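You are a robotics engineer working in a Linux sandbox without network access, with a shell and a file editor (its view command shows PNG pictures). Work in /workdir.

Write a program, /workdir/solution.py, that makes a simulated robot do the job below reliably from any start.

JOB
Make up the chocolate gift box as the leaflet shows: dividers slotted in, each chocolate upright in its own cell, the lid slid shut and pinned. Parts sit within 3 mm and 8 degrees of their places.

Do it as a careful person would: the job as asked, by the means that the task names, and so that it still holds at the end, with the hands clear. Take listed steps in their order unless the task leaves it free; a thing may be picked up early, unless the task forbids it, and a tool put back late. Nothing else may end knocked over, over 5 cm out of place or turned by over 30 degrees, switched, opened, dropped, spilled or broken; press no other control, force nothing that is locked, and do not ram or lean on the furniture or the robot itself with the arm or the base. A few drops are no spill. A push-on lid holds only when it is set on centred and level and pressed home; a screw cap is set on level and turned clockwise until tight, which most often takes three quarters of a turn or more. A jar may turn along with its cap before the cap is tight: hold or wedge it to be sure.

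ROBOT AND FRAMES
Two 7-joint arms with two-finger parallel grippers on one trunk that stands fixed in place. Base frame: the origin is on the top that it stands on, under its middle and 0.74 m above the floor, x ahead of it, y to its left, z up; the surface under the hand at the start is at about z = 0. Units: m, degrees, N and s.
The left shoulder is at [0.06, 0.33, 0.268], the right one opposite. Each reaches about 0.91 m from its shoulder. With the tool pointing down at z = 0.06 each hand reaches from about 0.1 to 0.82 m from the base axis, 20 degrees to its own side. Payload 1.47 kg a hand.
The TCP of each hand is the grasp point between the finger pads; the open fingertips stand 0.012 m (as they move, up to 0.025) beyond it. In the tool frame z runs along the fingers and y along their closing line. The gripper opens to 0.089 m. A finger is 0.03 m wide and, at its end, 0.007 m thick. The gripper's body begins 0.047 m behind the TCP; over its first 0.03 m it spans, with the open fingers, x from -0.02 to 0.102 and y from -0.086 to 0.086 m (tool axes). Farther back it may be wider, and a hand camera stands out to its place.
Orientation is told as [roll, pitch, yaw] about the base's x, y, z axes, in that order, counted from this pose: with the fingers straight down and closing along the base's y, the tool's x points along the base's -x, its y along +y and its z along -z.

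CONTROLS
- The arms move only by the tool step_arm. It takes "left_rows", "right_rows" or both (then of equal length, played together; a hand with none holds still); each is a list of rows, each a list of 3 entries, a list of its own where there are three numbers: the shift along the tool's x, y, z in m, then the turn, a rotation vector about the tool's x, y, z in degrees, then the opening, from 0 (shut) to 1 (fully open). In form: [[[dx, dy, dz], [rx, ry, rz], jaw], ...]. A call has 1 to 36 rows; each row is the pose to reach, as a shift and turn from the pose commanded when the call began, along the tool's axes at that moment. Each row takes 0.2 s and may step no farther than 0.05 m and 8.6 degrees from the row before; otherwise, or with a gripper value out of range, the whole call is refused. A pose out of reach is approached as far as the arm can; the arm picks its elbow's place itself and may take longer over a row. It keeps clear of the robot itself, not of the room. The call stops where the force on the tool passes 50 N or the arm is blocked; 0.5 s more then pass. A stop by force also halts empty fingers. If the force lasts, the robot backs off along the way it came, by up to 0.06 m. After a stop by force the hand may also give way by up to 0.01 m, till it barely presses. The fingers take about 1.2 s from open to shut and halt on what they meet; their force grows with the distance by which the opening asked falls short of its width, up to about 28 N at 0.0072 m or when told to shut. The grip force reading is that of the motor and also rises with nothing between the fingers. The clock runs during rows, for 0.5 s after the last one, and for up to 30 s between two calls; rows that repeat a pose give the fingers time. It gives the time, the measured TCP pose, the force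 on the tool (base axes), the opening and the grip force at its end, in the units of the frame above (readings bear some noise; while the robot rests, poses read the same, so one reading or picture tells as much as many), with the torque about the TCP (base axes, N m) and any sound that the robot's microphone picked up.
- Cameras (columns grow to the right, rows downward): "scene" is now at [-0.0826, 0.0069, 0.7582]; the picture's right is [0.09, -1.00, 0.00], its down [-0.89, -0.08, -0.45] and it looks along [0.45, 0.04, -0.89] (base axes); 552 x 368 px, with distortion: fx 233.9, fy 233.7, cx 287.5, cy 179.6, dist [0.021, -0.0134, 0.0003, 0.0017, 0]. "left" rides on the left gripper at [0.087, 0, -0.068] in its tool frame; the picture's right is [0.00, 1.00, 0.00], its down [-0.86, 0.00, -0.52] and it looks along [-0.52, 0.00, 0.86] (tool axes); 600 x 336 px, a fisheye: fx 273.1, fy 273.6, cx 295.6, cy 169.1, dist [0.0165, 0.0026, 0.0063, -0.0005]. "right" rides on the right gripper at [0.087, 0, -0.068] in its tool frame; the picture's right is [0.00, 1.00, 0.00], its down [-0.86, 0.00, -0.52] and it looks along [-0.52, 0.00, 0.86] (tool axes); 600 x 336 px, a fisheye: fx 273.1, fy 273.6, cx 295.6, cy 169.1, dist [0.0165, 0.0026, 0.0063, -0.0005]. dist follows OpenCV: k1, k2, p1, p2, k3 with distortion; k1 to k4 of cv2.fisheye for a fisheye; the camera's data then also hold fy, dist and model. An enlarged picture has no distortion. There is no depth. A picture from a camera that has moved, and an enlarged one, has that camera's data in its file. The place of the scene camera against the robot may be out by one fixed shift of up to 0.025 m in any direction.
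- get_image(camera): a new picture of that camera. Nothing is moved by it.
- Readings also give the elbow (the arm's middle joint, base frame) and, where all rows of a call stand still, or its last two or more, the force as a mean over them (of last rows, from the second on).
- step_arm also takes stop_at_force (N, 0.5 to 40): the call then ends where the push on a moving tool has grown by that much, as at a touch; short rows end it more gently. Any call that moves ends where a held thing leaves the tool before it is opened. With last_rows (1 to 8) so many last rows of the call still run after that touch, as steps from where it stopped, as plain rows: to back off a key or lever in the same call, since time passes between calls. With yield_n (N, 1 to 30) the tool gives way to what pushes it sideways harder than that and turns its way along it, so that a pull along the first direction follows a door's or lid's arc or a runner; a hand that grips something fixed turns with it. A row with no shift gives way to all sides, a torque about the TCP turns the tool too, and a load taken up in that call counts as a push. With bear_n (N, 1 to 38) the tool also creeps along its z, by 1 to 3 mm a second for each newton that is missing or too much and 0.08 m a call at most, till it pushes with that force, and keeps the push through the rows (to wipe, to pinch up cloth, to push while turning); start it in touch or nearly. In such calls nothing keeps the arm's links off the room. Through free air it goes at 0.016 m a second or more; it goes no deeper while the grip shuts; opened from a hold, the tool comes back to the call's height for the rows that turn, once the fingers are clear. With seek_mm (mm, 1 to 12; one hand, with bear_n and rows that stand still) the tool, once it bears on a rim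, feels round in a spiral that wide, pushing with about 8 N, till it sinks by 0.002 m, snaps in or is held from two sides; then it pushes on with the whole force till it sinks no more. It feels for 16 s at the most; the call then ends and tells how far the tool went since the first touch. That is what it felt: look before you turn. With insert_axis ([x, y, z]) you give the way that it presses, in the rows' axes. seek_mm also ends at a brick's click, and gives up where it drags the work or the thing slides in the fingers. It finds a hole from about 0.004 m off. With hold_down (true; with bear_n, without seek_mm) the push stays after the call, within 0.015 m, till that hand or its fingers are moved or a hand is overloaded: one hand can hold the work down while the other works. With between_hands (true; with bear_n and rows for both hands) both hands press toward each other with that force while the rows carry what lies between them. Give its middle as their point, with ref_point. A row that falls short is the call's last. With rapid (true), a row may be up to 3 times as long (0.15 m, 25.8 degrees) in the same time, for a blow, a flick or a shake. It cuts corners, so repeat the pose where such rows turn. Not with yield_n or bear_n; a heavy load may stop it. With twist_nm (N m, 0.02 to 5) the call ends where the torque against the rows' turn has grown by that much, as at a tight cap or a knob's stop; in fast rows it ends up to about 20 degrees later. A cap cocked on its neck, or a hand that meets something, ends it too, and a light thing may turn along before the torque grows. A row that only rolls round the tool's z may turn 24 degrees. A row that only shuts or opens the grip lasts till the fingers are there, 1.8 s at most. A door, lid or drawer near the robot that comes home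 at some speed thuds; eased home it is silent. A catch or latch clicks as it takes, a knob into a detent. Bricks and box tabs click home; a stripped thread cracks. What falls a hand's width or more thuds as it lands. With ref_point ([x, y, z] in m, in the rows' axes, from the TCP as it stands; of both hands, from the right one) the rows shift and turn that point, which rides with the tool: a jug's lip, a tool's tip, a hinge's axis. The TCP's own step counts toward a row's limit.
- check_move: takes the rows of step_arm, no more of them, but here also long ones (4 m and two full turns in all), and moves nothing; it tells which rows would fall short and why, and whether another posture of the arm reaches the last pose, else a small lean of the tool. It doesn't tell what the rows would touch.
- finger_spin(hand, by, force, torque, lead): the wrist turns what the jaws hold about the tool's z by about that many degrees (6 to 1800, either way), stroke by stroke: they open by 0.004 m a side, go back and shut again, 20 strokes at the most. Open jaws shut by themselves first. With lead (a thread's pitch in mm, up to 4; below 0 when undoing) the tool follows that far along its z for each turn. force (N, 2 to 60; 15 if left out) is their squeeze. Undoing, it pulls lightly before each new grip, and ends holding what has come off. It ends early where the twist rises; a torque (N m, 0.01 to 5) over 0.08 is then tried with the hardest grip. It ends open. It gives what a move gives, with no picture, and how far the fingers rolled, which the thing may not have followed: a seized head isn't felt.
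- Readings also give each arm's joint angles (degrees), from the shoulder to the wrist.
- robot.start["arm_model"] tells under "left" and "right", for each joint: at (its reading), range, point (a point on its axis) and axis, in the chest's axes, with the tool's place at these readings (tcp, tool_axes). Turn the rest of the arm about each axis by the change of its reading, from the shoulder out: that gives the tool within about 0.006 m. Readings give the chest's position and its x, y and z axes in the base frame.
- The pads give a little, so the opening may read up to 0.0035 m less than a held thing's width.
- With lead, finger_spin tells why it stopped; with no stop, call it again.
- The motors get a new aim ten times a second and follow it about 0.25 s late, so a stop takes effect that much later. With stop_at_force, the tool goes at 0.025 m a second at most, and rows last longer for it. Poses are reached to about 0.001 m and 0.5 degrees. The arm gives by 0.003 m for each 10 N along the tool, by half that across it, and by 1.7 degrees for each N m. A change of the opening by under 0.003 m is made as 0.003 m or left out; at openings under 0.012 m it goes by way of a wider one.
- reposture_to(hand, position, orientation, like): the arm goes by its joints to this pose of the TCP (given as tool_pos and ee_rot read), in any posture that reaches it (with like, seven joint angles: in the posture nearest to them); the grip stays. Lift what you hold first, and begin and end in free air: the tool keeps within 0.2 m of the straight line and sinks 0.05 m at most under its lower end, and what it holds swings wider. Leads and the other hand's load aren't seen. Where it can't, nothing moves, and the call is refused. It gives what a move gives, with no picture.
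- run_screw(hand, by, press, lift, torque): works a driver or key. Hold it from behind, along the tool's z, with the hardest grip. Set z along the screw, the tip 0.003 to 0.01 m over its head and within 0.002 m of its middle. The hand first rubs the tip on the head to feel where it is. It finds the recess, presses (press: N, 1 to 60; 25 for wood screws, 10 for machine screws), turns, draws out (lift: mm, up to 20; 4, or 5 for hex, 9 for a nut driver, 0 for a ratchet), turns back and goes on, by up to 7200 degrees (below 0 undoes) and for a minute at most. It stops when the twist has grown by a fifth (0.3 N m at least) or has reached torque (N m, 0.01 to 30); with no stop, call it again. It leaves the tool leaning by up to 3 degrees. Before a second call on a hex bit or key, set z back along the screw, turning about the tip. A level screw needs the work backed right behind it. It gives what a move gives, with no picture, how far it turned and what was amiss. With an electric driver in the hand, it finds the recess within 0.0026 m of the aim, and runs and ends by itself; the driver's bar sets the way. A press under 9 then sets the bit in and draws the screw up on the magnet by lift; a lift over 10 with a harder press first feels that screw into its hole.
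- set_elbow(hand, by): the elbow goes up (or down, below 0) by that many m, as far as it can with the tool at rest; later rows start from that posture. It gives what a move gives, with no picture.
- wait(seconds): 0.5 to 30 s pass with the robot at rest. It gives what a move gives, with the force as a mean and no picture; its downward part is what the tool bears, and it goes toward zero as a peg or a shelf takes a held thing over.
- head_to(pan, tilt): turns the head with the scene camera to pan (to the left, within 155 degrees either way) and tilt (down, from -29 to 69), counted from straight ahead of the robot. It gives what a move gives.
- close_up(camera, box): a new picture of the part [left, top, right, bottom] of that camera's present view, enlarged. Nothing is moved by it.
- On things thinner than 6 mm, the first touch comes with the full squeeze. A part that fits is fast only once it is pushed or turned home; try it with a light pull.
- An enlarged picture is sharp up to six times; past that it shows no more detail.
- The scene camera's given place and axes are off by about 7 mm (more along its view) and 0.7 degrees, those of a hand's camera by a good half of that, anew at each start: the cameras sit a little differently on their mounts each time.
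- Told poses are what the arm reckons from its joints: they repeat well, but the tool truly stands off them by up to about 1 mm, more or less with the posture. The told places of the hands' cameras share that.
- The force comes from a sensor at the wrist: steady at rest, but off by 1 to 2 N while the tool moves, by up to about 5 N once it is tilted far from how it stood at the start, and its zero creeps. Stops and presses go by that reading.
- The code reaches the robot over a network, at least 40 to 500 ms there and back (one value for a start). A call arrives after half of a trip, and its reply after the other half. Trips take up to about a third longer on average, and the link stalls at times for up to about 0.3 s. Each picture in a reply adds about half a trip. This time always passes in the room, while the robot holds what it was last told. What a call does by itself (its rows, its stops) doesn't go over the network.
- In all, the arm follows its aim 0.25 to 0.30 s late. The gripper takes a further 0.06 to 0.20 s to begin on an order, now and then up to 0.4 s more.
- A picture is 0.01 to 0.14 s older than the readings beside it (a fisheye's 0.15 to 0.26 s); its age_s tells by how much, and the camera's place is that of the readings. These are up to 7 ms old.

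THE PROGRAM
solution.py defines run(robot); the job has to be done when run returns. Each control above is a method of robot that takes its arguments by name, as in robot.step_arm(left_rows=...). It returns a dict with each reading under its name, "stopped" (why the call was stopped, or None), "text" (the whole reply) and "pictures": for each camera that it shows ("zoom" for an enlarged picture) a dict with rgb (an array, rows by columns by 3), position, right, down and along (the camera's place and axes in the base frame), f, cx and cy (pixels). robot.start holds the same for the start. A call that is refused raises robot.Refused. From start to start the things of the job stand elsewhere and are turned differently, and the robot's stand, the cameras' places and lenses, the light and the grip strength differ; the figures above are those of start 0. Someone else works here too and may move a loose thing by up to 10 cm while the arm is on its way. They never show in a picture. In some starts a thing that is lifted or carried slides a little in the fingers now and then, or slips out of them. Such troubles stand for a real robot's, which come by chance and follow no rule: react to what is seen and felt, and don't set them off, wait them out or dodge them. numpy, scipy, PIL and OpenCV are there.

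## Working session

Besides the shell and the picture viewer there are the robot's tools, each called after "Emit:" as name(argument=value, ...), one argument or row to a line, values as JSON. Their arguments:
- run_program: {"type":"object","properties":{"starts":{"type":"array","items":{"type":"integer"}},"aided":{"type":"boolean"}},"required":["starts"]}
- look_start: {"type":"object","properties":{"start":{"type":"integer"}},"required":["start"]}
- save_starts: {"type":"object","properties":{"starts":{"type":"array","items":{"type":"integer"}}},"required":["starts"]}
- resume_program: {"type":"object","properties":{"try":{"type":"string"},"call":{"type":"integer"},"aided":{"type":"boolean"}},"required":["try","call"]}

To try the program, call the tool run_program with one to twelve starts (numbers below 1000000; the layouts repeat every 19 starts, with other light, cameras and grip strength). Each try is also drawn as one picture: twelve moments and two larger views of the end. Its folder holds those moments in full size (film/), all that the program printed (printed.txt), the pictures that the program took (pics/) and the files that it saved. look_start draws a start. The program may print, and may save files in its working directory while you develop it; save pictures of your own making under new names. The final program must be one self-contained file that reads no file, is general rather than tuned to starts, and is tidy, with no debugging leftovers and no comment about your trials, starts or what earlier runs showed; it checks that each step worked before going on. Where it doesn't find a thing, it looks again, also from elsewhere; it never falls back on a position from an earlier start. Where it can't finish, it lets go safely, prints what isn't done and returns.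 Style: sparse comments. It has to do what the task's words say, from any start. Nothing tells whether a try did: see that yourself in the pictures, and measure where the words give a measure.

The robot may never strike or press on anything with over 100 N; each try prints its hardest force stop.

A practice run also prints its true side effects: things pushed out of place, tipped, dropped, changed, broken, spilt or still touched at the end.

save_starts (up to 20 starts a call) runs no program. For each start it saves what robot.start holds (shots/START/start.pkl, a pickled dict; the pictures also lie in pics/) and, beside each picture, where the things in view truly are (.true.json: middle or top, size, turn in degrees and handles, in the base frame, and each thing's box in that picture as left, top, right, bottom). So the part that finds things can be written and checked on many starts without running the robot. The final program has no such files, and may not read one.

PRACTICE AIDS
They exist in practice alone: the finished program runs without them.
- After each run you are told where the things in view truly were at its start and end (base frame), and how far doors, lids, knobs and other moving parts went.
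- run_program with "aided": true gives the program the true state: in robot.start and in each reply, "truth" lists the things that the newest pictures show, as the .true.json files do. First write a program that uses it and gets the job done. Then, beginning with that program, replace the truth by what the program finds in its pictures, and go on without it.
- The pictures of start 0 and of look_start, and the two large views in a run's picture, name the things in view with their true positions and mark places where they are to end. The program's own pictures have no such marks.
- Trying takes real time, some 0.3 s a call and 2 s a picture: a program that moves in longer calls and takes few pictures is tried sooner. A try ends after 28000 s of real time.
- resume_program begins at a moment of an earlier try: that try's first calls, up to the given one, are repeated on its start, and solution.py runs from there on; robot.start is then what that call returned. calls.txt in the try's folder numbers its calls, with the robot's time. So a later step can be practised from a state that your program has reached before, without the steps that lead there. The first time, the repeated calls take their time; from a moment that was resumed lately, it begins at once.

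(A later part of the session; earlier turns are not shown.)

```bash
cd /workdir && ls && wc -l src/[0-9]*.py && cat ed.py && cat build.sh && cat clean.py
```

```text
__pycache__
build.sh
choc.py
clean.py
dev.py
ed.py
lg.sh
lib.py
m1.py
m2.py
m3.py
m4.py
m5.py
m6.py
m7.py
m8.py
m9.py
mont.py
off.py
pics
runs
sb.sh
sheet.py
shots
solution.py
src
st.py
start0
subs.py
tl.sh
tmp
truth.py
vt.py
vw.py
   129 src/10_head.py
   150 src/15_shapes.py
    96 src/17_things.py
   195 src/20_arm.py
   201 src/30_vision.py
   131 src/35_round.py
    83 src/37_boards.py
   228 src/40_plan.py
   197 src/50_find.py
   263 src/60_handle.py
   581 src/70_job.py
    10 src/80_run.py
  2264 total
def sub(f,*pairs):
    f='/workdir/src/'+f; s=open(f).read()
    for a,b in zip(pairs[::2],pairs[1::2]):
        assert s.count(a)==1,(s.count(a),a); s=s.replace(a,b)
    open(f,'w').write(s)
def span(f,a,b,new):
    f='/workdir/src/'+f; s=open(f).read(); i=s.index(a); j=s.index(b,i) if b else len(s); open(f,'w').write(s[:i]+new+s[j:])
#!/bin/bash
# build.sh [exp.py ...]: concatenates the parts (and experiment overrides) into solution.py
cd /workdir; : > solution.py; first=1
for f in src/[0-9][0-9]_*.py "$@"; do [ $first = 1 ] || printf '\n\n' >> solution.py; first=0; cat $f >> solution.py; done
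python3 -m py_compile solution.py && wc -l solution.py
cat src/[0-9][0-9]_*.py > lib.py
# clean.py: builds the final solution.py (no notes, no checks)
import ast,os
os.system('./build.sh >/dev/null')
s=open('solution.py').read().replace(' + MISPLACE()',''); lines=s.split('\n'); drop=set()
for n in ast.walk(ast.parse(s)):
    if isinstance(n,ast.Expr) and isinstance(n.value,ast.Call) and getattr(n.value.func,'id','') in('note','check'): drop|=set(range(n.lineno-1,n.end_lineno))
s='\n'.join(l for k,l in enumerate(lines) if k not in drop); compile(s,'solution.py','exec'); open('solution.py','w').write(s); print(s.count('\n'),'lines')
```

```bash
cd /workdir && cat src/60_handle.py
```

```text
# ---------------------------------------------------------------- handling things

HOVER = 0.05
HEADINGS = np.arange(0, 360, 20)
NEARLY = (2 * MM, 2 * MM, 1.5 * MM, 0.5, 0.5, 1)
PINCHED = (MM, 0.7 * MM, MM, 0.3, 0.5, 0.5)
STANDING = (2 * MM, 2 * MM, 0.1 * MM, 0.2, 0.05, 1)


def moved_with(T, old, new):
    return new @ inv(old) @ T


class Grips:
    """Tool poses in a thing's frame that have a point of it between the fingers: aside from their middle, at a depth from their tips."""

    def __init__(self, point, width, yaws, leans=(0,), asides=(0,), depths=(0,)):
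        turns = np.array([pose(point, tool_axes(yaw, lean)) for yaw in yaws for lean in leans])
        slides = np.array([pose((-aside * MM, 0, depth * MM - fingertip(width))) for aside in asides for depth in depths])
        self.poses, self.width = (turns[:, None] @ slides).reshape(-1, 4, 4), width
        self.yaw, self.lean, self.aside, self.depth = np.array(list(itertools.product(yaws, leans, asides, depths)), float).T
        self.costs, self.hand = np.zeros(len(self.poses)), None


def plain_grips(thing, yaws=range(0, 360, 10), depths=(5, 2)):
    """Grips from above on a round thing, whichever way it lies; first the deep and narrow ones."""
    for depth, width in itertools.product(depths, 2 * thing.shape.radius + np.array([1, 5]) * MM):
        grips = Grips((0, 0, 0), width, yaws, range(-30, 46, 15), (0, -5, 5, -9, 9, -12, 12), (depth,))
        grips.poses = inv(thing.T) @ pose(thing.T[:3, 3] if thing.kind is PIN else thing.middle) @ grips.poses
        points = abs(carried(np.linalg.inv(grips.poses), thing.shape.points))
        needed = 2 * np.where(points[..., 0] < 15 * MM, points[..., 1], 0).max(1)
        grips.costs = abs(grips.lean) / 30 + abs(grips.aside) / 5 + np.minimum(abs(needed - width) / MM, 8)
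        grips.costs[abs(grips.poses[:, 2, 1]) > (0.8 if thing.kind is PIN else 1)] = np.inf
        yield grips


class Handler(Finder):
    """Takes things up and puts them down."""

    def refit(self, views, thing, spread=NEARLY, screens=(), reach=3 * MM, shifts=((0, 0, 0),), least=0.45):
        fits = [fit_edges(views, thing.shape, thing.T @ pose(shift), spread, reach, screens) for shift in shifts]
        T, share = max(fits, key=lambda fit: fit[1] - 10 * norm(offset(thing.T, fit[0])[:3]))
        note("refit", thing.kind.name, mm(inv(thing.T) @ T), round(share, 2))
        if share < least:
            raise Setback(f"the {thing.kind.name} is not where it should be")
        thing.T = T

    def crowding(self, poses, gap, without=()):
        """A cost for how near the open hand comes to other things at these poses."""
        costs = np.full(len(poses), np.inf)
        free = np.flatnonzero((poses[:, 2, 2] < -0.4) & (abs(poses[:, 2, 1]) < 0.55))
        for margin, cost in ((1.5 * MM, 4), (4 * MM, 1.5), (9 * MM, 0)):
            free = free[self.hand_clear(poses[free], gap, margin, MM, without)]
            costs[free] = cost + 6 * abs(poses[free, 2, 1])
        return costs

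    def approach(self, thing, grips, play, later=()):
        """Takes an open hand above the thing; returns the hand and the grip that it is to take.

        With that grip the hand can take the thing to a pose out of each of the later sets.
        """
        poses, gap = thing.T @ grips.poses, grips.width + play
        costs = grips.costs + self.crowding(poses, gap, [thing])

        def go(hand):
            usable = np.isfinite(costs) & (grips.hand in (None, hand))
            for places in later:
                goals = (np.reshape(places, (-1, 1, 4, 4)) @ grips.poses[usable]).reshape(-1, 4, 4)
                fine = (self.postures(hand, goals)[:, 3] < 177) & self.hand_clear(goals, gap, 8 * MM, 0, self.room.things)
                usable[usable] = fine.reshape(len(places), -1).any(0)
            return hand, self.reach(hand, poses, np.where(usable, costs, np.inf), HOVER, gap)

        hand, k = self.with_either_hand(thing, go)
        hand.rest()
        note("approach", thing.kind.name, hand.side, *[v[k % len(v)] for v in (grips.yaw, grips.lean, grips.aside, grips.depth)], "cost %.1f" % costs[k])
        return hand, grips.poses[k]

    def sight(self, hand, thing):
        """Corrects a thing's place on the table by a picture from the hand that is about to take it."""
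        seen = Thing(thing.kind, thing.T)
        view = hand.picture_of(thing.middle, 0.12 if thing is self.box else 0.04)
        if view.sees(apply(thing.T, thing.shape.points), self.screens(thing)).mean() < 0.3:
            return
        self.refit([view], seen, (2 * MM, 2 * MM, 2 * MM, 1, 1, 0.01), self.screens(thing), least=0.4)
        line, change = seen.T[:3, 3] - view.eye, seen.T[:3, 3] - thing.T[:3, 3]
        thing.T = shifted(thing.T, change - line * change[2] / line[2])
        check(thing)

    def lower(self, hand, goal, last=0.015, force=2.5):
        """Goes down to the goal, feeling its way over the last part; returns how much is left."""
        if hand.aim[2, 3] > goal[2, 3] + last + MM:
            hand.move(raised(goal, last), step=0.015)
        hand.move(goal, step=0.003, stop_at_force=force)
        left = hand.T[2, 3] - goal[2, 3] if hand.stopped else 0.0
        if left > 1.5 * MM:
            self.snags.append(goal)
        return left

    def pinch(self, hand, thing, grip, width, squeeze):
        if self.lower(hand, thing.T @ grip, 0.03) > 1.5 * MM:
            raise Setback(f"the fingers met something beside the {thing.kind.name}")
        gap = hand.gap
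        for more in (0, 4 * MM, 8 * MM):
            hand.jaws(max(0.0, width - squeeze - more), dwell=4)
            if hand.opening > hand.gap + 2 * MM:
                break
        note("grasp", thing.kind.name, round(width, 4), hand.opening, hand.squeeze, hand.force)
        if not hand.gap + 1.2 * MM < hand.opening < width + 4 * MM:
            hand.jaws(gap, dwell=3)
            raise Setback(f"the fingers missed the {thing.kind.name}")

    def grasp(self, hand, thing, grip, width, squeeze):
        self.pinch(hand, thing, grip, width, squeeze)
        hand.taken_at = hand.T
        hand.load = Thing(thing.kind, shifted(inv(grip), offset(hand.T, thing.T @ grip)[:3] * (1, 0, 1)))
        self.room.forget([thing])
        self.lift(hand)

    def lift(self, hand):
        rise = np.nan_to_num(self.way_out(hand.aim[None], hand.opening, HOVER)[0], posinf=HOVER)
        if hand.move(raised(hand.aim, 0.01), raised(hand.aim, rise), step=0.015):
            raise Setback(f"the {hand.side} hand was stopped as it rose")

    def let_go(self, hand, by):
        hand.load = None
        hand.jaws(hand.opening + by, dwell=3)
        self.lift(hand)

    def put_back(self, hand):
        self.reach(hand, [hand.taken_at], above=HOVER)
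        self.lower(hand, hand.taken_at, 0.025)
        self.let_go(hand, 10 * MM)

    def hand_over(self, giver, grip):
        """Passes a divider to the other hand, which takes it by this grip; returns that hand."""
        taker, kind = self.other(giver), giver.load.kind
        places = np.array([pose(point, rot(yaw * Z) @ rot(roll * X)) for point in grid((300, 360), (-150, 0, 150), (170, 220))
                           for yaw in range(0, 360, 20) for roll in range(0, 360, 45)])
        gives, takes = places @ inv(giver.load.T), places @ grip
        costs = -5 * norm(places[:, :2, 3] - self.box.T[:2, 3])
        for hand, poses in ((giver, gives), (taker, takes)):
            inward = -poses[:, 1, 2] * np.sign(hand.chain.shoulder[1])
            costs += np.where((inward > 0.5) & (poses[:, 2, 2] < 0.1), -10 * inward, np.inf)
            costs[np.isfinite(costs)] += np.nan_to_num(abs(self.postures(hand, poses[np.isfinite(costs)])[:, 2]) / 30, nan=np.inf)
        self.reach(giver, gives, costs)
        goal, back = giver.T @ giver.load.T @ grip, pose(-0.13 * Z)
        self.reach(taker, [goal @ back], gap=0.025)
        try:
            if taker.move(goal, step=0.005, stop_at_force=5):
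                raise Setback("the hands cannot come together")
            taker.jaws(0, dwell=4)
            note("handover", taker.opening, taker.force, giver.opening, giver.force, mm(goal))
            if taker.opening < 1.2 * MM:
                raise Setback(f"the {taker.side} hand missed the {kind.name}")
            giver.load, taker.load = None, Thing(kind, inv(grip))
            giver.jaws(0.04, dwell=3)
            giver.move(giver.aim @ back, step=0.02)
        finally:
            taker.move(goal @ back, step=0.02)
        return taker

    def push(self, hand, start, way, yaws, force):
        """Sets the shut fingers' tips at start and pushes along the way, till the force is reached."""
        poses = Grips(start, 0, yaws).poses
        goal = poses[self.reach(hand, poses, above=HOVER, gap=0)]
        if self.lower(hand, goal, 0.03) == 0 or way[2] < 0:
            hand.move(shifted(goal, way), step=0.002, stop_at_force=force)
        hand.move(shifted(hand.aim, -3 * MM * unit(way)))
        self.lift(hand)

    def drag(self, thing, grips, place, squeeze):
        """Draws a thing over the table to a place."""
        grips.costs += self.crowding(place @ grips.poses, grips.width + 9 * MM, [thing])
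        hand, grip = self.approach(thing, grips, 9 * MM, [[place]])
        self.sight(hand, thing)
        self.pinch(hand, thing, grip, grips.width, squeeze)
        hand.move(place @ grip, step=0.003, stop_at_force=8)
        note("DRAGGED", thing.kind.name, mm(thing.T), mm(place), hand.force, hand.opening)
        thing.T = hand.T @ inv(grip)
        self.let_go(hand, 9 * MM)

    def draw_out(self, thing):
        """Draws a round thing by its top to where there is more room for the fingers."""
        foot = np.r_[thing.middle[:2], apply(thing.T, thing.shape.points)[:, 2].min() + 4 * MM]

        def tightness(way):
            points = foot + np.linspace(way / 4, way, 4)
            return sum(np.sum(self.room.headroom(points, radius, [thing]) < 0) / radius ** 2 for radius in (0.012, 0.02, 0.03, 0.045))

        for way in sorted((0.04 * toward(angle) for angle in HEADINGS), key=tightness)[:5]:
            for grips in plain_grips(thing, heading(way) + np.array([70, 90, 110, 250, 270, 290]), (-1, -4, -7)):
                with contextlib.suppress(NoWay):
                    return self.drag(thing, grips, shifted(thing.T, way), 4.5 * MM)
        raise Setback(f"there is no room for the fingers beside the {thing.kind.name}")

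    def free_spots(self, hand, radius):
        """Places on the bare table with room around them, where the hand works easily."""
        room = self.room
        spots = np.array([(x, y, MM) for x in np.arange(0.14, room.high[0] - 0.05, 0.02)
                          for y in np.arange(room.low[1] + 0.1, room.high[1] - 0.1, 0.02)])
        spots = spots[room.headroom(spots, radius) > 0]
        costs = abs(norm((spots - hand.chain.shoulder)[:, :2]) - 0.36) + 0.3 * norm(spots - self.box.middle)
        costs += 0.1 * (room.headroom(spots, radius + 0.025) < 0) + 0.15 * (room.headroom(spots + 0.1 * Z, radius + 0.09) < 0)
        picks = []
        while len(picks) < 6 and np.isfinite(costs).any():
            picks.append(spots[costs.argmin()] * (1, 1, 0))
            costs[norm(spots - picks[-1]) < 0.06] = np.inf
        if not picks:
            raise NoWay("there is no free spot on the table")
        return picks

    def awkwardness(self, spot):
        """For a thing that lies at the spot with its top to each of the headings: how hard it is to take from that side."""
        poses = np.array([pose(spot + 0.03 * Z, tool_axes(side, 48)) for side in HEADINGS])
        easy = np.any([self.postures(hand, poses)[:, 3] < 172 for hand in self.hands], 0) & self.hand_clear(poses, 0.04, above=MM)
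        return ndimage.convolve1d(1.0 - easy, (0.5, 1, 2, 1, 0.5), mode="wrap")

    def set_down(self, hand, tilt_cost=lambda tilt: 0):
        """Puts a thing on a free spot, at the tilt that costs least and so that it is easy to take again."""
        load, poses, costs = hand.load, [], []
        for lean in range(-40, 66, 5):
            held = Thing(load.kind, pose(axes=tool_axes(0, lean)) @ load.T)
            foot = np.r_[held.middle[:2], apply(held.T, held.shape.points)[:, 2].min()]
            for drop in (0.3, 2, 4, 6, 9, 12):
                poses.append(pose(drop * MM * Z - foot, tool_axes(0, lean)))
                costs.append(tilt_cost(held.tilt) + drop / 3 + abs(lean) / 40 + 100 * abs(held.T[2, 0]) * (load.kind in DIVIDERS))
        spots = self.free_spots(hand, 0.08 if load.kind in DIVIDERS else 0.045)
        places = np.array([flat_pose(*spot[:2], yaw) for spot in spots for yaw in HEADINGS])
        poses = (places.reshape(-1, 1, 4, 4) @ poses).reshape(-1, 4, 4)
        costs = np.add.outer(np.arange(len(places)) / 60, costs).ravel() + self.crowding(poses, hand.opening + 12 * MM)
        tops = (poses[:, :3, :3] @ load.T[:3, 2]).reshape(len(spots), -1, 3)
        costs += np.concatenate([(abs(top[:, 2]) < 0.6) * np.interp(heading(top), HEADINGS, self.awkwardness(spot), period=360)
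                                 for spot, top in zip(spots, tops)])
        goal = poses[self.reach(hand, poses, costs, HOVER)]
        self.lower(hand, goal, 0.03, 2)
        thing = Thing(load.kind, hand.T @ load.T)
        note("set down", mm(thing.T)[:3], "tilt %.0f" % thing.tilt, "drop %.1f" % (apply(thing.T, thing.shape.points)[:, 2].min() * 1e3))
        self.let_go(hand, 12 * MM)
        self.room.things.append(thing)
        return thing

    def take_round(self, thing, choices):
        """Takes up a chocolate or the pin, by the first of the choices of grips that allows it; returns the hand, or None."""
        for grips in choices:
            with contextlib.suppress(NoWay):
                hand, grip = self.approach(thing, grips, 9 * MM)
                self.sight(hand, thing)
                width = min(grips.width, np.ptp(thing.shape.points @ grip[:3, 1]))
                self.grasp(hand, thing, grip, width, 6 * MM)
                return hand
        return None

    def take_upright(self, thing, final_grips, other_grips, tilt_cost):
        """Takes up a round thing by one of its final grips, first setting it down anew for as long as none is possible."""
        for _ in range(6):
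            self.with_either_hand(thing, lambda hand: self.inspect(hand, thing))
            if hand := self.take_round(thing, final_grips(thing)):
                return hand
            if hand := self.take_round(thing, other_grips(thing)):
                thing = self.set_down(hand, tilt_cost)
            else:
                self.draw_out(thing)
        raise Setback(f"the {thing.kind.name} cannot be taken upright")
```

```bash
cd /workdir && cat src/70_job.py
```

```text
# ---------------------------------------------------------------- the job

# The fingertips stay above the dividers, at this height.
TIP_LEVEL = 25.9 * MM


def turns_of(T, step):
    return np.array([T @ flat_pose(0, 0, yaw) for yaw in range(0, 360, step)])


def finger_ends(poses, gap):
    points = hand_points(round(gap, 3))[0]
    return carried(poses, points[points[:, 2] > 0])


def wall_clearance(poses, gap):
    """How far the fingers stay from the box at these tool poses in its frame."""
    return BOX.shape.distance(finger_ends(poses, gap)).min(1)


def rail_grips():
    grips = Grips((0, 0, 43.7 * MM), 6.85 * MM, (0, 180), depths=(5,))
    grips.poses = np.concatenate([flat_pose(*rail) @ grips.poses for rail in ((0, 0.072, 0), (0, -0.072, 0), (-0.0766, 0, 90))])
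    grips.costs = np.zeros(len(grips.poses))
    return grips


def righting_grips(thing):
    """Grips by which a chocolate can be stood up, then any."""
    grips = Grips(-3 * MM * Z, 2 * thing.shape.radius, range(0, 360, 15), range(-180, 180, 5), (0, -5, 5, -9, 9), (4, 7))
    lean = np.clip(grips.lean, -35, 60)
    fall = (15 + grips.aside * np.sign(lean)) * np.sin(np.radians(abs(lean))) + grips.depth * np.cos(np.radians(lean)) - 8
    grips.costs = abs(grips.lean - lean) / 5 + np.maximum(fall, 0) / 3 + abs(grips.aside) / 10 + abs(lean) / 60 - grips.depth / 6
    yield grips
    yield from plain_grips(thing)


MIDDLE_GRIPS = Grips((0, 0, 0), 3 * MM, (0, 180), range(-30, 31, 10), (0,), (1.3, 0, -2, -4, -6))
MIDDLE_GRIPS.costs = abs(MIDDLE_GRIPS.lean) / 3 - MIDDLE_GRIPS.depth


def off_middle(grips):
    """How far from a divider's middle the fingertips are in these grips."""
    return abs(grips[..., 0, 3] + fingertip(0) * grips[..., 0, 2])


def fallen_grips(divider):
    """Grips from above all along a divider: best in the middle if it stands upright, else near an end."""
    roll = 90 * round(roll_of(divider.T) / 90)
    width, depths = (19.7 * MM, (1.3, 0.4, -0.5, -1.3)) if roll % 180 else (3 * MM, (1.3, -2, -5))
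    grips, points = Grips((0, 0, 0), width, (0, 180), range(-40, 41, 10), (0, -15, 15), depths), grid(range(-72, 73, 8))
    grips.poses = np.concatenate([pose(point, rot(-roll * X)) @ grips.poses for point in points])
    out = off_middle(grips.poses) / MM
    grips.costs = np.tile(abs(grips.lean) / 4 - grips.depth, len(points))
    grips.costs += np.where(out > 44, abs(out - 56) / 8, 12) if roll else np.where(out < 4, 0, 12 + out / 20)
    return grips


class Job(Handler):
    def __init__(self, robot):
        super().__init__(robot)
        self.done, self.attempt, self.ready = {}, 0, False
        # The last two come of pictures that show too little to work with.
        self.troubles = Setback, robot.Refused, ValueError, cv2.error

    def lacking(self):
        return [kind for k, (kind, _) in enumerate(STEPS) if k not in self.done]

    def surplus(self, kind):
        return len(self.room.all(kind)) - self.lacking().count(kind)

    def contents(self):
        return [Thing(BAR if kind is LID else kind, self.box.T @ place) for kind, place in self.done.values()]

    def loose(self, kind):
        """The thing of this kind that lies most freely, or another one after two attempts."""
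        things = sorted(self.room.all(kind), key=lambda t: sum(self.room.headroom(t.middle[None], r, [t])[0] < 0 for r in (0.02, 0.03, 0.04)))
        if not things:
            raise Setback(f"no {kind.name} is to be seen")
        return things[self.attempt // 2 % len(things)]

    def look_twice(self):
        """Looks closely where the survey shows too many of a kind, and behind the large things if it shows too few."""
        surplus = {kind: self.surplus(kind) for kind in SMALL}
        doubtful = [kind for kind in SMALL if surplus[kind] > 0] + [BOX, RACK, HOLDER, LID, SLAB] * (min(surplus.values()) < 0)
        for thing in self.room.all(*doubtful):
            with contextlib.suppress(NoWay):
                self.views.append(self.look_down_on(thing, 0.08 if thing.kind in SMALL else 0.18))
        if doubtful:
            note("LOOK TWICE", {k.name: v for k, v in surplus.items() if v})
            self.take_stock()

    def free_hands(self):
        for hand in self.hands:
            if hand.T[2, 3] < 0.09:
                self.lift(hand)
        for hand in self.hands:
            if hand.load and hand.load.kind is LID:
                self.put_back(hand)
            elif hand.load:
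                self.set_down(hand)

    def get_ready(self, wanted):
        """Frees the hands and finds everything anew."""
        self.free_hands()
        if self.left.table_tint is None:
            self.find_table()
        for hand in self.hands * (self.attempt > 1):
            self.park(hand)
        self.survey()
        for hand in (self.left, self.right):
            if not hand.calibrated:
                self.calibrate(hand)
                self.take_stock()
        self.look_twice()
        self.with_either_hand(self.box, self.find_box)
        self.room.things += [thing for thing in self.contents() if thing.kind is BAR]
        self.ready = True
        for kind in SMALL:
            if self.done and (self.surplus(kind) < 0 or kind is wanted and self.attempt > 1):
                self.clear_box(kind)

    def make_room(self):
        """Draws the box aside if the hands cannot get at all its cells or the lid's way into it is not free."""
        room, box = self.room, self.box
        way = np.concatenate([LID.shape.points + by for by in grid((80, 155), zs=[LEDGE / MM])])

        def roomy(T, spare):
            apart = min(norm((T[:3, 3] - hand.chain.shoulder)[:2]) for hand in self.hands)
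            return apart > 0.245 + spare and room.headroom(apply(T, way), spare, room.all(BOX, *SMALL)).min() > 0

        def unhindered(T):
            return room.headroom(carried(np.array(between(box.T, T, 0.01)), BOX.shape.points) + 5 * MM * Z, 3 * MM, [box]).min() > 0

        if roomy(box.T, 10 * MM):
            return
        moves = sorted(itertools.product(range(-100, 101, 5), range(-100, 101, 5), range(-12, 13, 4)), key=lambda m: norm(np.multiply(m, (1, 1, 4))))
        places = (box.T @ flat_pose(x * MM, y * MM, yaw) for x, y, yaw in moves)
        place = next((T for T in places if roomy(T, 18 * MM) and unhindered(T)), None)
        if place is not None:
            with contextlib.suppress(NoWay):
                self.drag(box, rail_grips(), place, 7 * MM)
                self.with_either_hand(box, self.find_box)

    def sight_load(self, hand, views, spread, **how):
        """Measures the held thing and the box in the same pictures; returns the thing."""
        held = Thing(hand.load.kind, hand.T @ hand.load.T)
        self.refit(views, held, spread, screens_of([self.box]), **how)
        self.refit(views, self.box, screens=screens_of([held, *self.contents()][held.kind is LID:]))
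        hand.load.T = inv(hand.T) @ held.T
        check(held)
        return held

    # Dividers

    def read_rack(self):
        """Notes which dividers stand in the rack's slots; returns the picture of it."""
        rack = self.loose(RACK)
        view = self.look_down_on(rack, 0.13)
        rack.T = self.spot([view], RACK, range(0, 180, 5), rack.middle)[0].T
        self.refit([view], rack, ON_TABLE)
        self.room.forget(self.room.all(RACK_FULL, *DIVIDERS))
        self.room.things += filter(None, (divider_in(view, rack.T @ slot) for slot in SLOTS))
        note("slot ", [t.kind.name for t in self.room.all(*DIVIDERS)])
        return view

    def fallen_divider(self, kind, rack_view):
        """Finds a divider that is neither in the rack nor in its place."""
        room, hand, rack = self.room, rack_view.hand, self.loose(RACK)
        known = room.all(BOX, RACK, HOLDER, LEAFLET, *DIVIDERS) + [Thing(BAR, lid.T) for lid in room.all(LID)] + self.contents()

        def from_beside(T, radius, distance, turn):
            return self.look(hand, T[:3, 3], radius, distance, (30, 20), lambda _, side: abs(wrap(side - heading(T[:3, 0]) - turn)) / 15)

        T, _ = find_stray([*self.views, rack_view, from_beside(rack.T, 0.2, 0.32, 90 * (-1) ** self.attempt)], kind, known)
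        hand = self.hands_for(T[:3, 3])[0]
        views = [self.look(hand, T[:3, 3], 0.12, 0.25, (0, 10)), *(from_beside(T, 0.12, 0.25, turn) for turn in (90, -90))]
        T, share = find_stray(views, kind, known)
        note("FALLEN", mm(T)[:3], "roll %.0f share %.2f" % (roll_of(T), share))
        if share < 0.55:
            raise Setback(f"the {kind.name} is nowhere to be seen")
        # The fingers will set a slight roll right; and the survey may have taken bits of it for small things.
        divider = Thing(kind, T @ pose(axes=rot(-np.clip(wrap(roll_of(T), 90), -15, 15) * X)))
        room.forget(thing for thing in room.all(*SMALL) if norm((apply(T, grid(range(-65, 66, 5))) - thing.middle)[:, :2]).min() < 15 * MM)
        room.things.append(divider)
        self.ready = False
        check(divider)
        return divider

    def take_fallen(self, divider):
        grips = fallen_grips(divider)
        upright, flat = abs(roll_of(divider.T)) < 45, grips.width > 5 * MM
        hand, grip = self.approach(divider, grips, (7 if flat else 14) * MM)
        self.grasp(hand, divider, grip @ pose(flat * MM * Z), grips.width, 4.5 * MM)
        if upright and off_middle(grip) < 4 * MM:
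            return hand
        if not upright and off_middle(grip) > 44 * MM:
            return self.hand_over(hand, MIDDLE_GRIPS.poses[MIDDLE_GRIPS.costs.argmin()])
        raise Setback(f"the {divider.kind.name} has to be taken anew where there is more room")

    def take_divider(self, kind, places):
        view = self.read_rack()
        if self.surplus(kind) < 0 and (self.attempt < 3 or not self.room.all(kind)):
            return self.take_fallen(self.fallen_divider(kind, view))
        divider = self.room.all(kind)[self.attempt // 2 % len(self.room.all(kind))]
        hand, grip = self.approach(divider, MIDDLE_GRIPS, 17 * MM, [self.box.T @ places])
        view = hand.picture(np.array([0, -0.2, 1]), 25)
        self.refit([view], divider, STANDING, screens_of(self.room.all(RACK)), 1.5 * MM, grid(range(-2, 3)))
        self.grasp(hand, divider, grip, MIDDLE_GRIPS.width, MIDDLE_GRIPS.width)
        return hand

    def slot_divider(self, kind, place):
        places = turns_of(place, 180)
        hand = self.take_divider(kind, places)
        place = places[self.reach(hand, self.box.T @ places @ inv(hand.load.T), above=0.065)]
        hand.rest()

        def sight(end_in_view=True):
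            view = hand.picture(np.array([0, -0.03, 1]), 33)
            held = Thing(kind, fit_edges([view], kind.shape, hand.T @ hand.load.T, PINCHED, MM)[0])
            if end_in_view and norm(slide := slide_of(view, held)) > 1.8 * MM:
                note("  SLIDE", slide[0] * 1e3)
                hand.load.T = inv(hand.T) @ held.T @ pose(slide)
            held = self.sight_load(hand, [view], PINCHED, reach=MM, shifts=grid((0, -1, 1), zs=(0, -2, -4)) if end_in_view else grid())
            note("  rel", mm(inv(self.box.T @ place) @ held.T))
            return moved_with(hand.T, held.T, self.box.T @ place)

        hand.move(shifted(sight(), 0.048 * Z), step=0.004, stop_at_force=3)
        goal = sight()
        for k in range(8):
            left = hand.T[2, 3] - goal[2, 3]
            if k % 2:
                here = hand.T
                hand.move(*[turned(shifted(here, (0.7 + 0.15 * k) * MM * toward(a) - MM * Z), 0.3 * math.sin(a / 35) * Z, here[:3, 3])
                            for a in range(0, 720, 45)], here)
                goal = shifted(here, -left * Z)
            else:
                left += 2 * MM * (k > 0)
                hand.move(shifted(goal, left * Z))
            heights = np.r_[np.arange(left, min(left - 4 * MM, 0.029), -MM), np.arange(min(left - 4 * MM, 0.029), -4 * MM, -1.5 * MM)]
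            hand.move(*[shifted(goal, h * Z) for h in heights], stop_at_force=3)
            note("down", k, "left %.1f" % ((hand.T[2, 3] - goal[2, 3]) / MM))
            if hand.T[2, 3] - goal[2, 3] < min(3 + 3 * k, 12) * MM:
                self.let_go(hand, 8 * MM)
                return hand
            goal = sight(hand.T[2, 3] - goal[2, 3] > 0.028)
        raise Setback(f"the {kind.name} does not go into its slots")

    def seat_divider(self, hand, divider, place):
        """Presses down on the half of a divider that stands higher."""
        top = max(apply(divider.T, grid((-45, 45), zs=(9.85,))), key=lambda point: point[2])
        self.push(hand, top + 5 * MM * Z, (0.022 - top[2] - 5 * MM) * Z, heading(divider.T[:3, 0]) + np.array([0, 180]), 8)

    # Chocolates

    def tightness(self, poses, gap, ample):
        """A cost for how near the fingers come to the walls and the packed chocolates, at these tool poses in the box's frame."""
        clearances = [wall_clearance(poses, gap)]
        clearances += [kind.shape.distance(finger_ends(inv(place) @ poses, gap)).min(1) for kind, place in self.done.values() if kind in HOLDS]
        return np.where(clearances[0] > 0.3 * MM, np.maximum(0, ample - np.array(clearances)).sum(0) / MM, np.inf)

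    def cell_poses(self, place, held, width):
        """Tool poses in the box's frame for letting a chocolate go above its place, and their costs."""
        poses = turns_of(shifted(place, 11.5 * MM * Z), 5) @ inv(held)
        poses[:, 2, 3] = np.maximum(poses[:, 2, 3], TIP_LEVEL + fingertip(width))
        return poses, self.tightness(poses, width + 2 * MM, 5 * MM)

    def packing_grips(self, thing, place):
        """For each hand, the grips by which it can put a chocolate straight into its cell."""
        shape, z = thing.shape, HOLDS[thing.kind] - WAIST
        width = 2 * max(np.interp(z, shape.z, shape.r), shape.r[shape.z > z].max())
        for hand in self.hands_for(thing.middle) * (thing.tilt < 35):
            grips = Grips(z * Z, width, range(0, 360, 10), (0,), (0, -3, 3, -7, 7, -10, 10))
            grips.hand = hand
            for k, aside in enumerate(grips.aside[:7]):
                poses, costs = self.cell_poses(place, inv(grips.poses[k]), width)
                fine = np.isfinite(costs)
                reached = np.isfinite(self.postures(hand, self.box.T @ poses[fine])[:, 0])
                grips.costs[grips.aside == aside] = abs(aside) / 4 + min(costs[fine][reached], default=np.inf)
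            yield grips

    def pack_chocolate(self, kind, place):
        steady = math.degrees(math.atan2(kind.shape.r[0], WAIST)) - 12
        hand = self.take_upright(self.loose(kind), lambda thing: self.packing_grips(thing, place), righting_grips,
                                 lambda tilt: tilt / 5 if tilt < steady else 12 + abs(tilt - 100) / 10)
        poses, costs = self.cell_poses(place, hand.load.T, hand.opening)
        goal = poses[self.reach(hand, self.box.T @ poses, costs, HOVER)]
        hand.rest()
        self.sight_load(hand, [hand.picture(np.array([0, 0.05, 1]), 33)], (2 * MM, 2 * MM, 0.7 * MM, 2, 2, 0.01))
< truncated lines 290-313 >
...hand, self.box.T @ poses[k], 0.025, 2) < 3 * MM:
            hand.jaws(grips.width - 6 * MM, dwell=3)
            note("pinch", thing.kind.name, grips.aside[k], miss @ poses[k][:3, :3] * 1e3, round(grips.width, 4), hand.opening, hand.squeeze, hand.force)
            hand.move(self.box.T @ place @ grips.poses[k], step=MM)
            note("  drawn", hand.opening, hand.squeeze, hand.force)
            hand.jaws(gap, dwell=3)
        self.lift(hand)

    # Lid and pin

    def take_lid(self, place):
        self.room.forget(self.room.all(RACK_FULL))
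        lid = self.loose(LID)
        view = self.look_down_on(lid, 0.14)
        lid.T = self.spot([view], LID, range(0, 360, 4), lid.middle)[0].T
        along = heading(lid.T[:3, 1])
        views = [view, self.look(view.hand, lid.middle, 0.12, 0.25, (30, 20), lambda _, side: abs(wrap(side - along, 180)) / 15)]
        # One that has been dropped may lean on something.
        lid.T, _ = best_of(fit_edges(views, LID.shape, lid.T @ turned(np.eye(4), pitch * Y, (PIN_X, 0, 0.015)), (3 * MM, 3 * MM, 3 * MM, 1, 3, 2))
                           for pitch in range(-8, 33, 4))
        note("LID", mm(lid.T), round(_, 2))
        if lid.tilt < 1.5:
            lid.T = flat_pose(*lid.T[:2, 3], heading(lid.T[:3, 0]))
        self.refit(views, lid, ON_TABLE)
        check(lid)
        grips = Grips((PIN_X, 0, 4 * MM), 11.1 * MM, (90, 270), range(-30, 31, 5), (0,), np.arange(0, -8, -1.3))
        grips.costs = abs(grips.lean) / 3 - grips.depth + np.where(15 * np.sin(np.radians(abs(grips.lean))) + grips.depth < 0.1, 0, np.inf)
        hand, grip = self.approach(lid, grips, 14 * MM, [[self.box.T @ shifted(place, by)] for by in grid((0, 152), zs=(0, 30))])
        self.refit([hand.picture(np.array([0, -0.1, 1]), 33)], lid, STANDING)
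        self.grasp(hand, lid, grip, grips.width, grips.width)
        return hand

    def slide_lid(self, kind, place):
        """Sets the lid's front edge on the ledge in the mouth of the grooves and pushes it home."""
        hand = self.take_lid(place)
        load = hand.load

        def at(out, up=0, dip=0, aside=0):
            lid = shifted(place, np.array([out, aside, up]) * MM)
            return self.box.T @ turned(lid, -dip * Y, apply(lid, -0.0755 * X)) @ inv(load.T)

        def sight():
            views = [hand.picture_of(apply(hand.T @ load.T, x * X), 0.09) for x in (0.05, -0.09)]
            self.sight_load(hand, views, (MM, MM, MM, 0.5, 1, 0.5), shifts=grid(ys=(0, -4, 4), zs=(0, -4)))

        self.reach(hand, [at(149, 0, 2)], above=0.03)
        hand.rest()
        for aside in (0, 1.2, -1.2, 2.4, -2.4):
            sight()
            hand.move(at(149, 9, 2, aside), step=0.005)
            if self.lower(hand, at(149, -1, 2, aside), force=2) < 3.5 * MM:
                break
            hand.move(at(149, 9, 2, aside))
        else:
            raise Setback("the lid does not come down on its ledge")
        way = [(140, -0.5, 2), (125, 0, 1), (100,), (80,), (60,)]
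        for k, stage in enumerate(way):
            before = self.box.middle
            stuck = hand.move(at(*stage), step=0.004, stop_at_force=8)
            view = hand.picture_of(apply(self.box.T, (0.04, 0, 0.04)), 0.09)
            self.refit([view], self.box, screens=screens_of([Thing(BAR, hand.T @ load.T), *self.contents()]),
                       shifts=grid(range(-24, 1, 4)), least=0)
            note("lid", stage[0], hand.force, mm(inv(self.box.T @ place) @ hand.T @ load.T))
            if stuck or norm(self.box.middle - before) > 6 * MM:
                hand.move(*[at(*stage) for stage in way[k::-1]], at(155, 0, 2), step=0.005, stop_at_force=15)
                raise Setback("the lid sticks in its grooves")
        # Loose between the fingers, the lid finds its own height.
        hand.load = None
        hand.jaws(hand.opening + 5 * MM, dwell=3)
        hand.move(at(-4), step=0.004, stop_at_force=8)
        note("lid home", hand.force, hand.opening)
        self.let_go(hand, 6 * MM)
        self.room.things.append(Thing(BAR, self.box.T @ place))
        return hand

    def push_lid(self, hand, lid, place):
        out = offset(self.box.T @ place, lid.T)[0]
        self.push(hand, apply(lid.T, (0.091, 0, 0.012)), -(out + 6 * MM) * lid.T[:3, 0], heading(lid.T[:3, 1]) + np.array([0, 180]), 8)

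    def pin_views(self, hand):
        """Pictures of the held pin; the other hand, if it can get there, sees best how it has pivoted between the fingers."""
        other, across, views = self.other(hand), heading(hand.T[:3, 1]), []
        with contextlib.suppress(NoWay):
            views.append(self.look(other, apply(hand.T @ hand.load.T, -0.04 * Z), 0.09, 0.26, (65, 55),
                                   lambda _, side: abs(wrap(side - across, 180)) / 15))
        self.park(other)
        hand.rest()
        own = hand.picture(Z, 33)
        for view in views:
            view.screens += own.screens
            view.T = moved_with(view.T, *(fit_edges([each], BOX.shape, self.box.T, NEARLY)[0] for each in (view, own)))
        return [own, *views]

    def set_pin(self, kind, place):
        grips = Grips(-2 * MM * Z, 18 * MM, range(0, 360, 15), range(-35, 21, 5), (0, -4, 4, -7, 7, -10, 10), (3, 5))
        grips.costs = abs(grips.lean) / 30 + abs(grips.aside) / 5 - grips.depth / 3
        hand = self.take_upright(self.loose(PIN), lambda pin: [grips], plain_grips, lambda tilt: abs(tilt - 78) / 5)
        places = turns_of(shifted(place, 9 * MM * Z), 10)
        poses = self.box.T @ places @ inv(hand.load.T)
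        place = places[self.reach(hand, poses, self.crowding(poses, hand.opening + 8 * MM), 0.04)]
        held = self.sight_load(hand, self.pin_views(hand), (2 * MM, 2 * MM, 0.7 * MM, 4, 4, 0.01))
        goal = moved_with(hand.T, held.T, self.box.T @ place)
        for aside in grid((0, 2, -2)):
            trial = shifted(goal, rot(heading(goal[:3, 0]) * Z) @ aside)
            hand.move(shifted(trial, 0.028 * Z), step=0.01)
            left = self.lower(hand, trial, 0.03)
            note("pin left", round(left * 1e3, 1), hand.force)
            if left < 5 * MM:
                self.let_go(hand, 8 * MM)
                return hand
            hand.move(shifted(trial, 0.028 * Z), step=0.01)
        raise Setback("the pin does not go into its hole")

    def press_pin(self, hand, pin, place):
        self.push(hand, apply(pin.T, 0.012 * Z), (place[2, 3] - pin.T[2, 3] - 7 * MM) * Z, range(0, 360, 15), 8)

    # Things that have fallen into the box

    def box_views(self, hand, target, count):
        diagonal, views = heading(self.box.T[:3, 0]) + 45, []
        for _ in range(count):
            views.append(self.look(hand, target, 0.105, 0.22, (20, 12), lambda eye, side: abs(wrap(side - diagonal, 90)) / 10
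                                   + max((40 * (0.15 - norm(eye - view.eye)) for view in views), default=0)))
        return views

    def stray_in_box(self, hand, kind):
        """A thing of this kind that lies in or on the box where it does not belong, or None."""
        views = self.box_views(hand, self.box.middle, 4)
        self.refit(views, self.box, screens=screens_of(self.contents()), shifts=grid((0, -4, 4), (0, -4, 4)))
        places = grid(range(-78, 79, 2), range(-74, 75, 2), range(12, 56, 2) if LID in self.lacking() else range(46, 62, 2))
        T = find_among(views, kind, [self.box, *self.contents()], apply(self.box.T, places))
        if T is None:
            return None
        stray = Thing(kind, level(T))
        note("STRAY", kind.name, apply(inv(self.box.T), stray.middle) * 1e3, round(stray.tilt))
        check(stray)
        at_home = any(other is kind and norm(offset(self.box.T @ place, T)[:3]) < 0.014 for other, place in STEPS)
        return None if at_home and stray.tilt < 12 else stray

    def stroke(self, thing, way):
        """Draws a thing along with the shut fingers pressed on its top."""
        top = np.r_[thing.middle[:2], apply(thing.T, thing.shape.points)[:, 2].max()]
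        poses = np.concatenate([Grips(top, 0, heading(self.box.T[:3, 0]) + np.array([0, 180])).poses @ pose(by)
                                for by in grid(range(-10, 11, 2), range(-4, 5, 2))])
        costs = self.crowding(poses, 0, [thing]) + norm(poses[:, :2, 3] - (top - way / 4)[:2]) / MM
        hand, k = self.with_either_hand(thing, lambda hand: (hand, self.reach(hand, poses, costs, HOVER, 0)))
        self.lower(hand, shifted(poses[k], -4 * MM * Z), force=1.5)
        hand.move(shifted(hand.aim, -MM * Z), shifted(hand.aim, way - MM * Z), step=0.002, stop_at_force=10)
        note("STROKE", way * 1e3, hand.force, (hand.T[2, 3] - poses[k][2, 3]) * 1e3)
        self.lift(hand)

    def work_loose(self, stray, packed):
        """Makes room for the fingers: takes out the short divider beside a stray thing, or draws the thing into the gap."""
        middle = apply(inv(self.box.T), stray.middle) * (1, 1, 0)

        def parts_at(gap, kinds, reach):
            return [k for k, (kind, place) in self.done.items() if kind in kinds and all(abs(place[:2, 3] - gap[:2]) < reach)]

        gap = min(grid((-23.5, 23.5), (-44, 0, 44)), key=lambda gap: norm((gap - middle) * (1, 3, 0))
                  + 0.03 * len(parts_at(gap, HOLDS, 0.03)) + 0.015 * len(parts_at(gap, [SHORT], (MM, 1))))
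        if in_the_way := parts_at(gap, [SHORT], (MM, 1)):
            divider = packed[in_the_way[0]]
            grips = fallen_grips(divider)
            hand, grip = self.approach(divider, grips, 5 * MM)
            del self.done[in_the_way[0]]
            self.ready = False
            self.grasp(hand, divider, grip, grips.width, grips.width)
            self.set_down(hand)
        else:
            self.stroke(stray, self.box.T[:3, :3] @ unit(gap - middle) * min(1.5 * norm(gap - middle), 0.025))

    def clear_box(self, kind):
        """If a thing of this kind has fallen into the box, puts it back on the table."""
        for _ in range(12):
            stray = self.with_either_hand(self.box, lambda hand: self.stray_in_box(hand, kind))
            if stray is None:
                return
            packed = {k: Thing(part, self.box.T @ place) for k, (part, place) in self.done.items()}
            self.room.things += [stray, *packed.values()]
            try:
                yaws = heading(self.box.T[:3, 0]) + np.arange(0, 360, 10)
                if hand := self.take_round(stray, plain_grips(stray, yaws, (5, 2) if kind is PIN else (7, 5))):
                    self.set_down(hand)
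                    return
                self.work_loose(stray, packed)
            finally:
                self.room.forget([stray, *packed.values()])
        raise Setback(f"the {kind.name} cannot be got out of the box")

    # The steps

    def measure(self, hand, kind, place):
        """The part as it sits at its place in the box, or None if it is not there."""
        views = self.box_views(hand, apply(self.box.T, place[:3, 3] * (0.5, 0.5, 1) + 0.04 * X * (kind is LID)), 2)
        part = Thing(BAR if kind is LID else kind, self.box.T @ place)
        self.refit(views, self.box, screens=screens_of([part, *self.contents()]), shifts=grid((0, -4, 4), (0, -4, 4)))
        part.T = self.box.T @ place
        if kind in DIVIDERS:
            spread, shifts = (0.5 * MM, 0.5 * MM, 2 * MM, 2, 3, 0.3), grid(zs=range(0, 21, 3))
        elif kind is LID:
            spread, shifts = (3 * MM, MM, 0.5 * MM, 0.3, 0.3, 0.3), grid(range(0, 61, 3))
        elif kind is PIN:
            spread, shifts = (MM, MM, 3 * MM, 2, 2, 0.01), grid(zs=range(0, 16, 3))
        else:
            spread, shifts = (3 * MM, 3 * MM, 0.3 * MM, 1, 1, 0.01), grid(range(-6, 7, 3), range(-6, 7, 3))
        least = 0.44 if kind in SMALL else 0.78 if kind is LID else 0.55
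        with contextlib.suppress(Setback):
            self.refit(views, part, spread, screens_of([self.box, *self.contents()]), 2.5 * MM, shifts, least)
            note("CHECK", kind.name, mm(inv(self.box.T @ place) @ part.T))
            check(part)
            return part
        return None

    def settle(self, hand, kind, place):
        """Tells whether the part is in the box, and nudges it to its place if it is a little off."""
        nudge = {LONG: self.seat_divider, SHORT: self.seat_divider, LID: self.push_lid, PIN: self.press_pin}.get(kind, self.centre_chocolate)
        for allowed in (1.8, 1.8, 1.8, 2, 2.2, 2.4, 2.6, 3):
            part = self.measure(hand, kind, place)
            if part is None:
                return False
            ends = grid((-60, 60)) if kind in DIVIDERS else grid()
            if norm(apply(part.T, ends) - apply(self.box.T @ place, ends)).max() < allowed * MM:
                return True
            nudge(hand, part, place)
        raise Setback(f"the {kind.name} does not sit in its place")

    def add(self, kind, place, again):
        put_in = {LONG: self.slot_divider, SHORT: self.slot_divider, LID: self.slide_lid, PIN: self.set_pin}.get(kind, self.pack_chocolate)
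        if (again or self.attempt) and self.settle(self.hands_for(self.box.middle)[self.attempt % 2], kind, place):
            return
        if kind is not PIN:
            self.make_room()
        if not self.settle(put_in(kind, place), kind, place):
            raise Setback(f"the {kind.name} is not to be seen in its place")

    def take_step(self, k):
        """Gets a part into its place, or sees that it still is there; tells whether that worked."""
        again = self.done.pop(k, None)
        for self.attempt in range(8):
            try:
                note("STEP", STEPS[k][0].name, mm(STEPS[k][1])[:2], "again" * bool(again))
                if not self.ready:
                    self.get_ready(STEPS[k][0])
                if not all(self.take_step(undone) for undone in range(k) if undone not in self.done):
                    break
                self.add(*STEPS[k], again)
            except self.troubles as setback:
                print(f"Setback with the {STEPS[k][0].name}: {setback}.")
                self.ready = False
            else:
                self.done[k] = STEPS[k]
                return True
        return False

    def work(self):
        *filling, lid, pin = range(len(STEPS))
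        # Before the lid goes on, all is looked over once more: the dividers, then the chocolates from the corners inward.
        review = sorted(filling, key=lambda k: (STEPS[k][0] in HOLDS, -norm(STEPS[k][1][:2, 3])))
        return all(self.take_step(k) for k in (*filling, *review, lid, pin))

    def withdraw(self):
        with contextlib.suppress(*self.troubles):
            self.free_hands()
        for hand in self.hands:
            with contextlib.suppress(*self.troubles):
                if hand.load:
                    self.lower(hand, shifted(hand.aim, -hand.aim[2, 3] * Z), 1.0)
                    self.let_go(hand, 10 * MM)
                self.park(hand)
```

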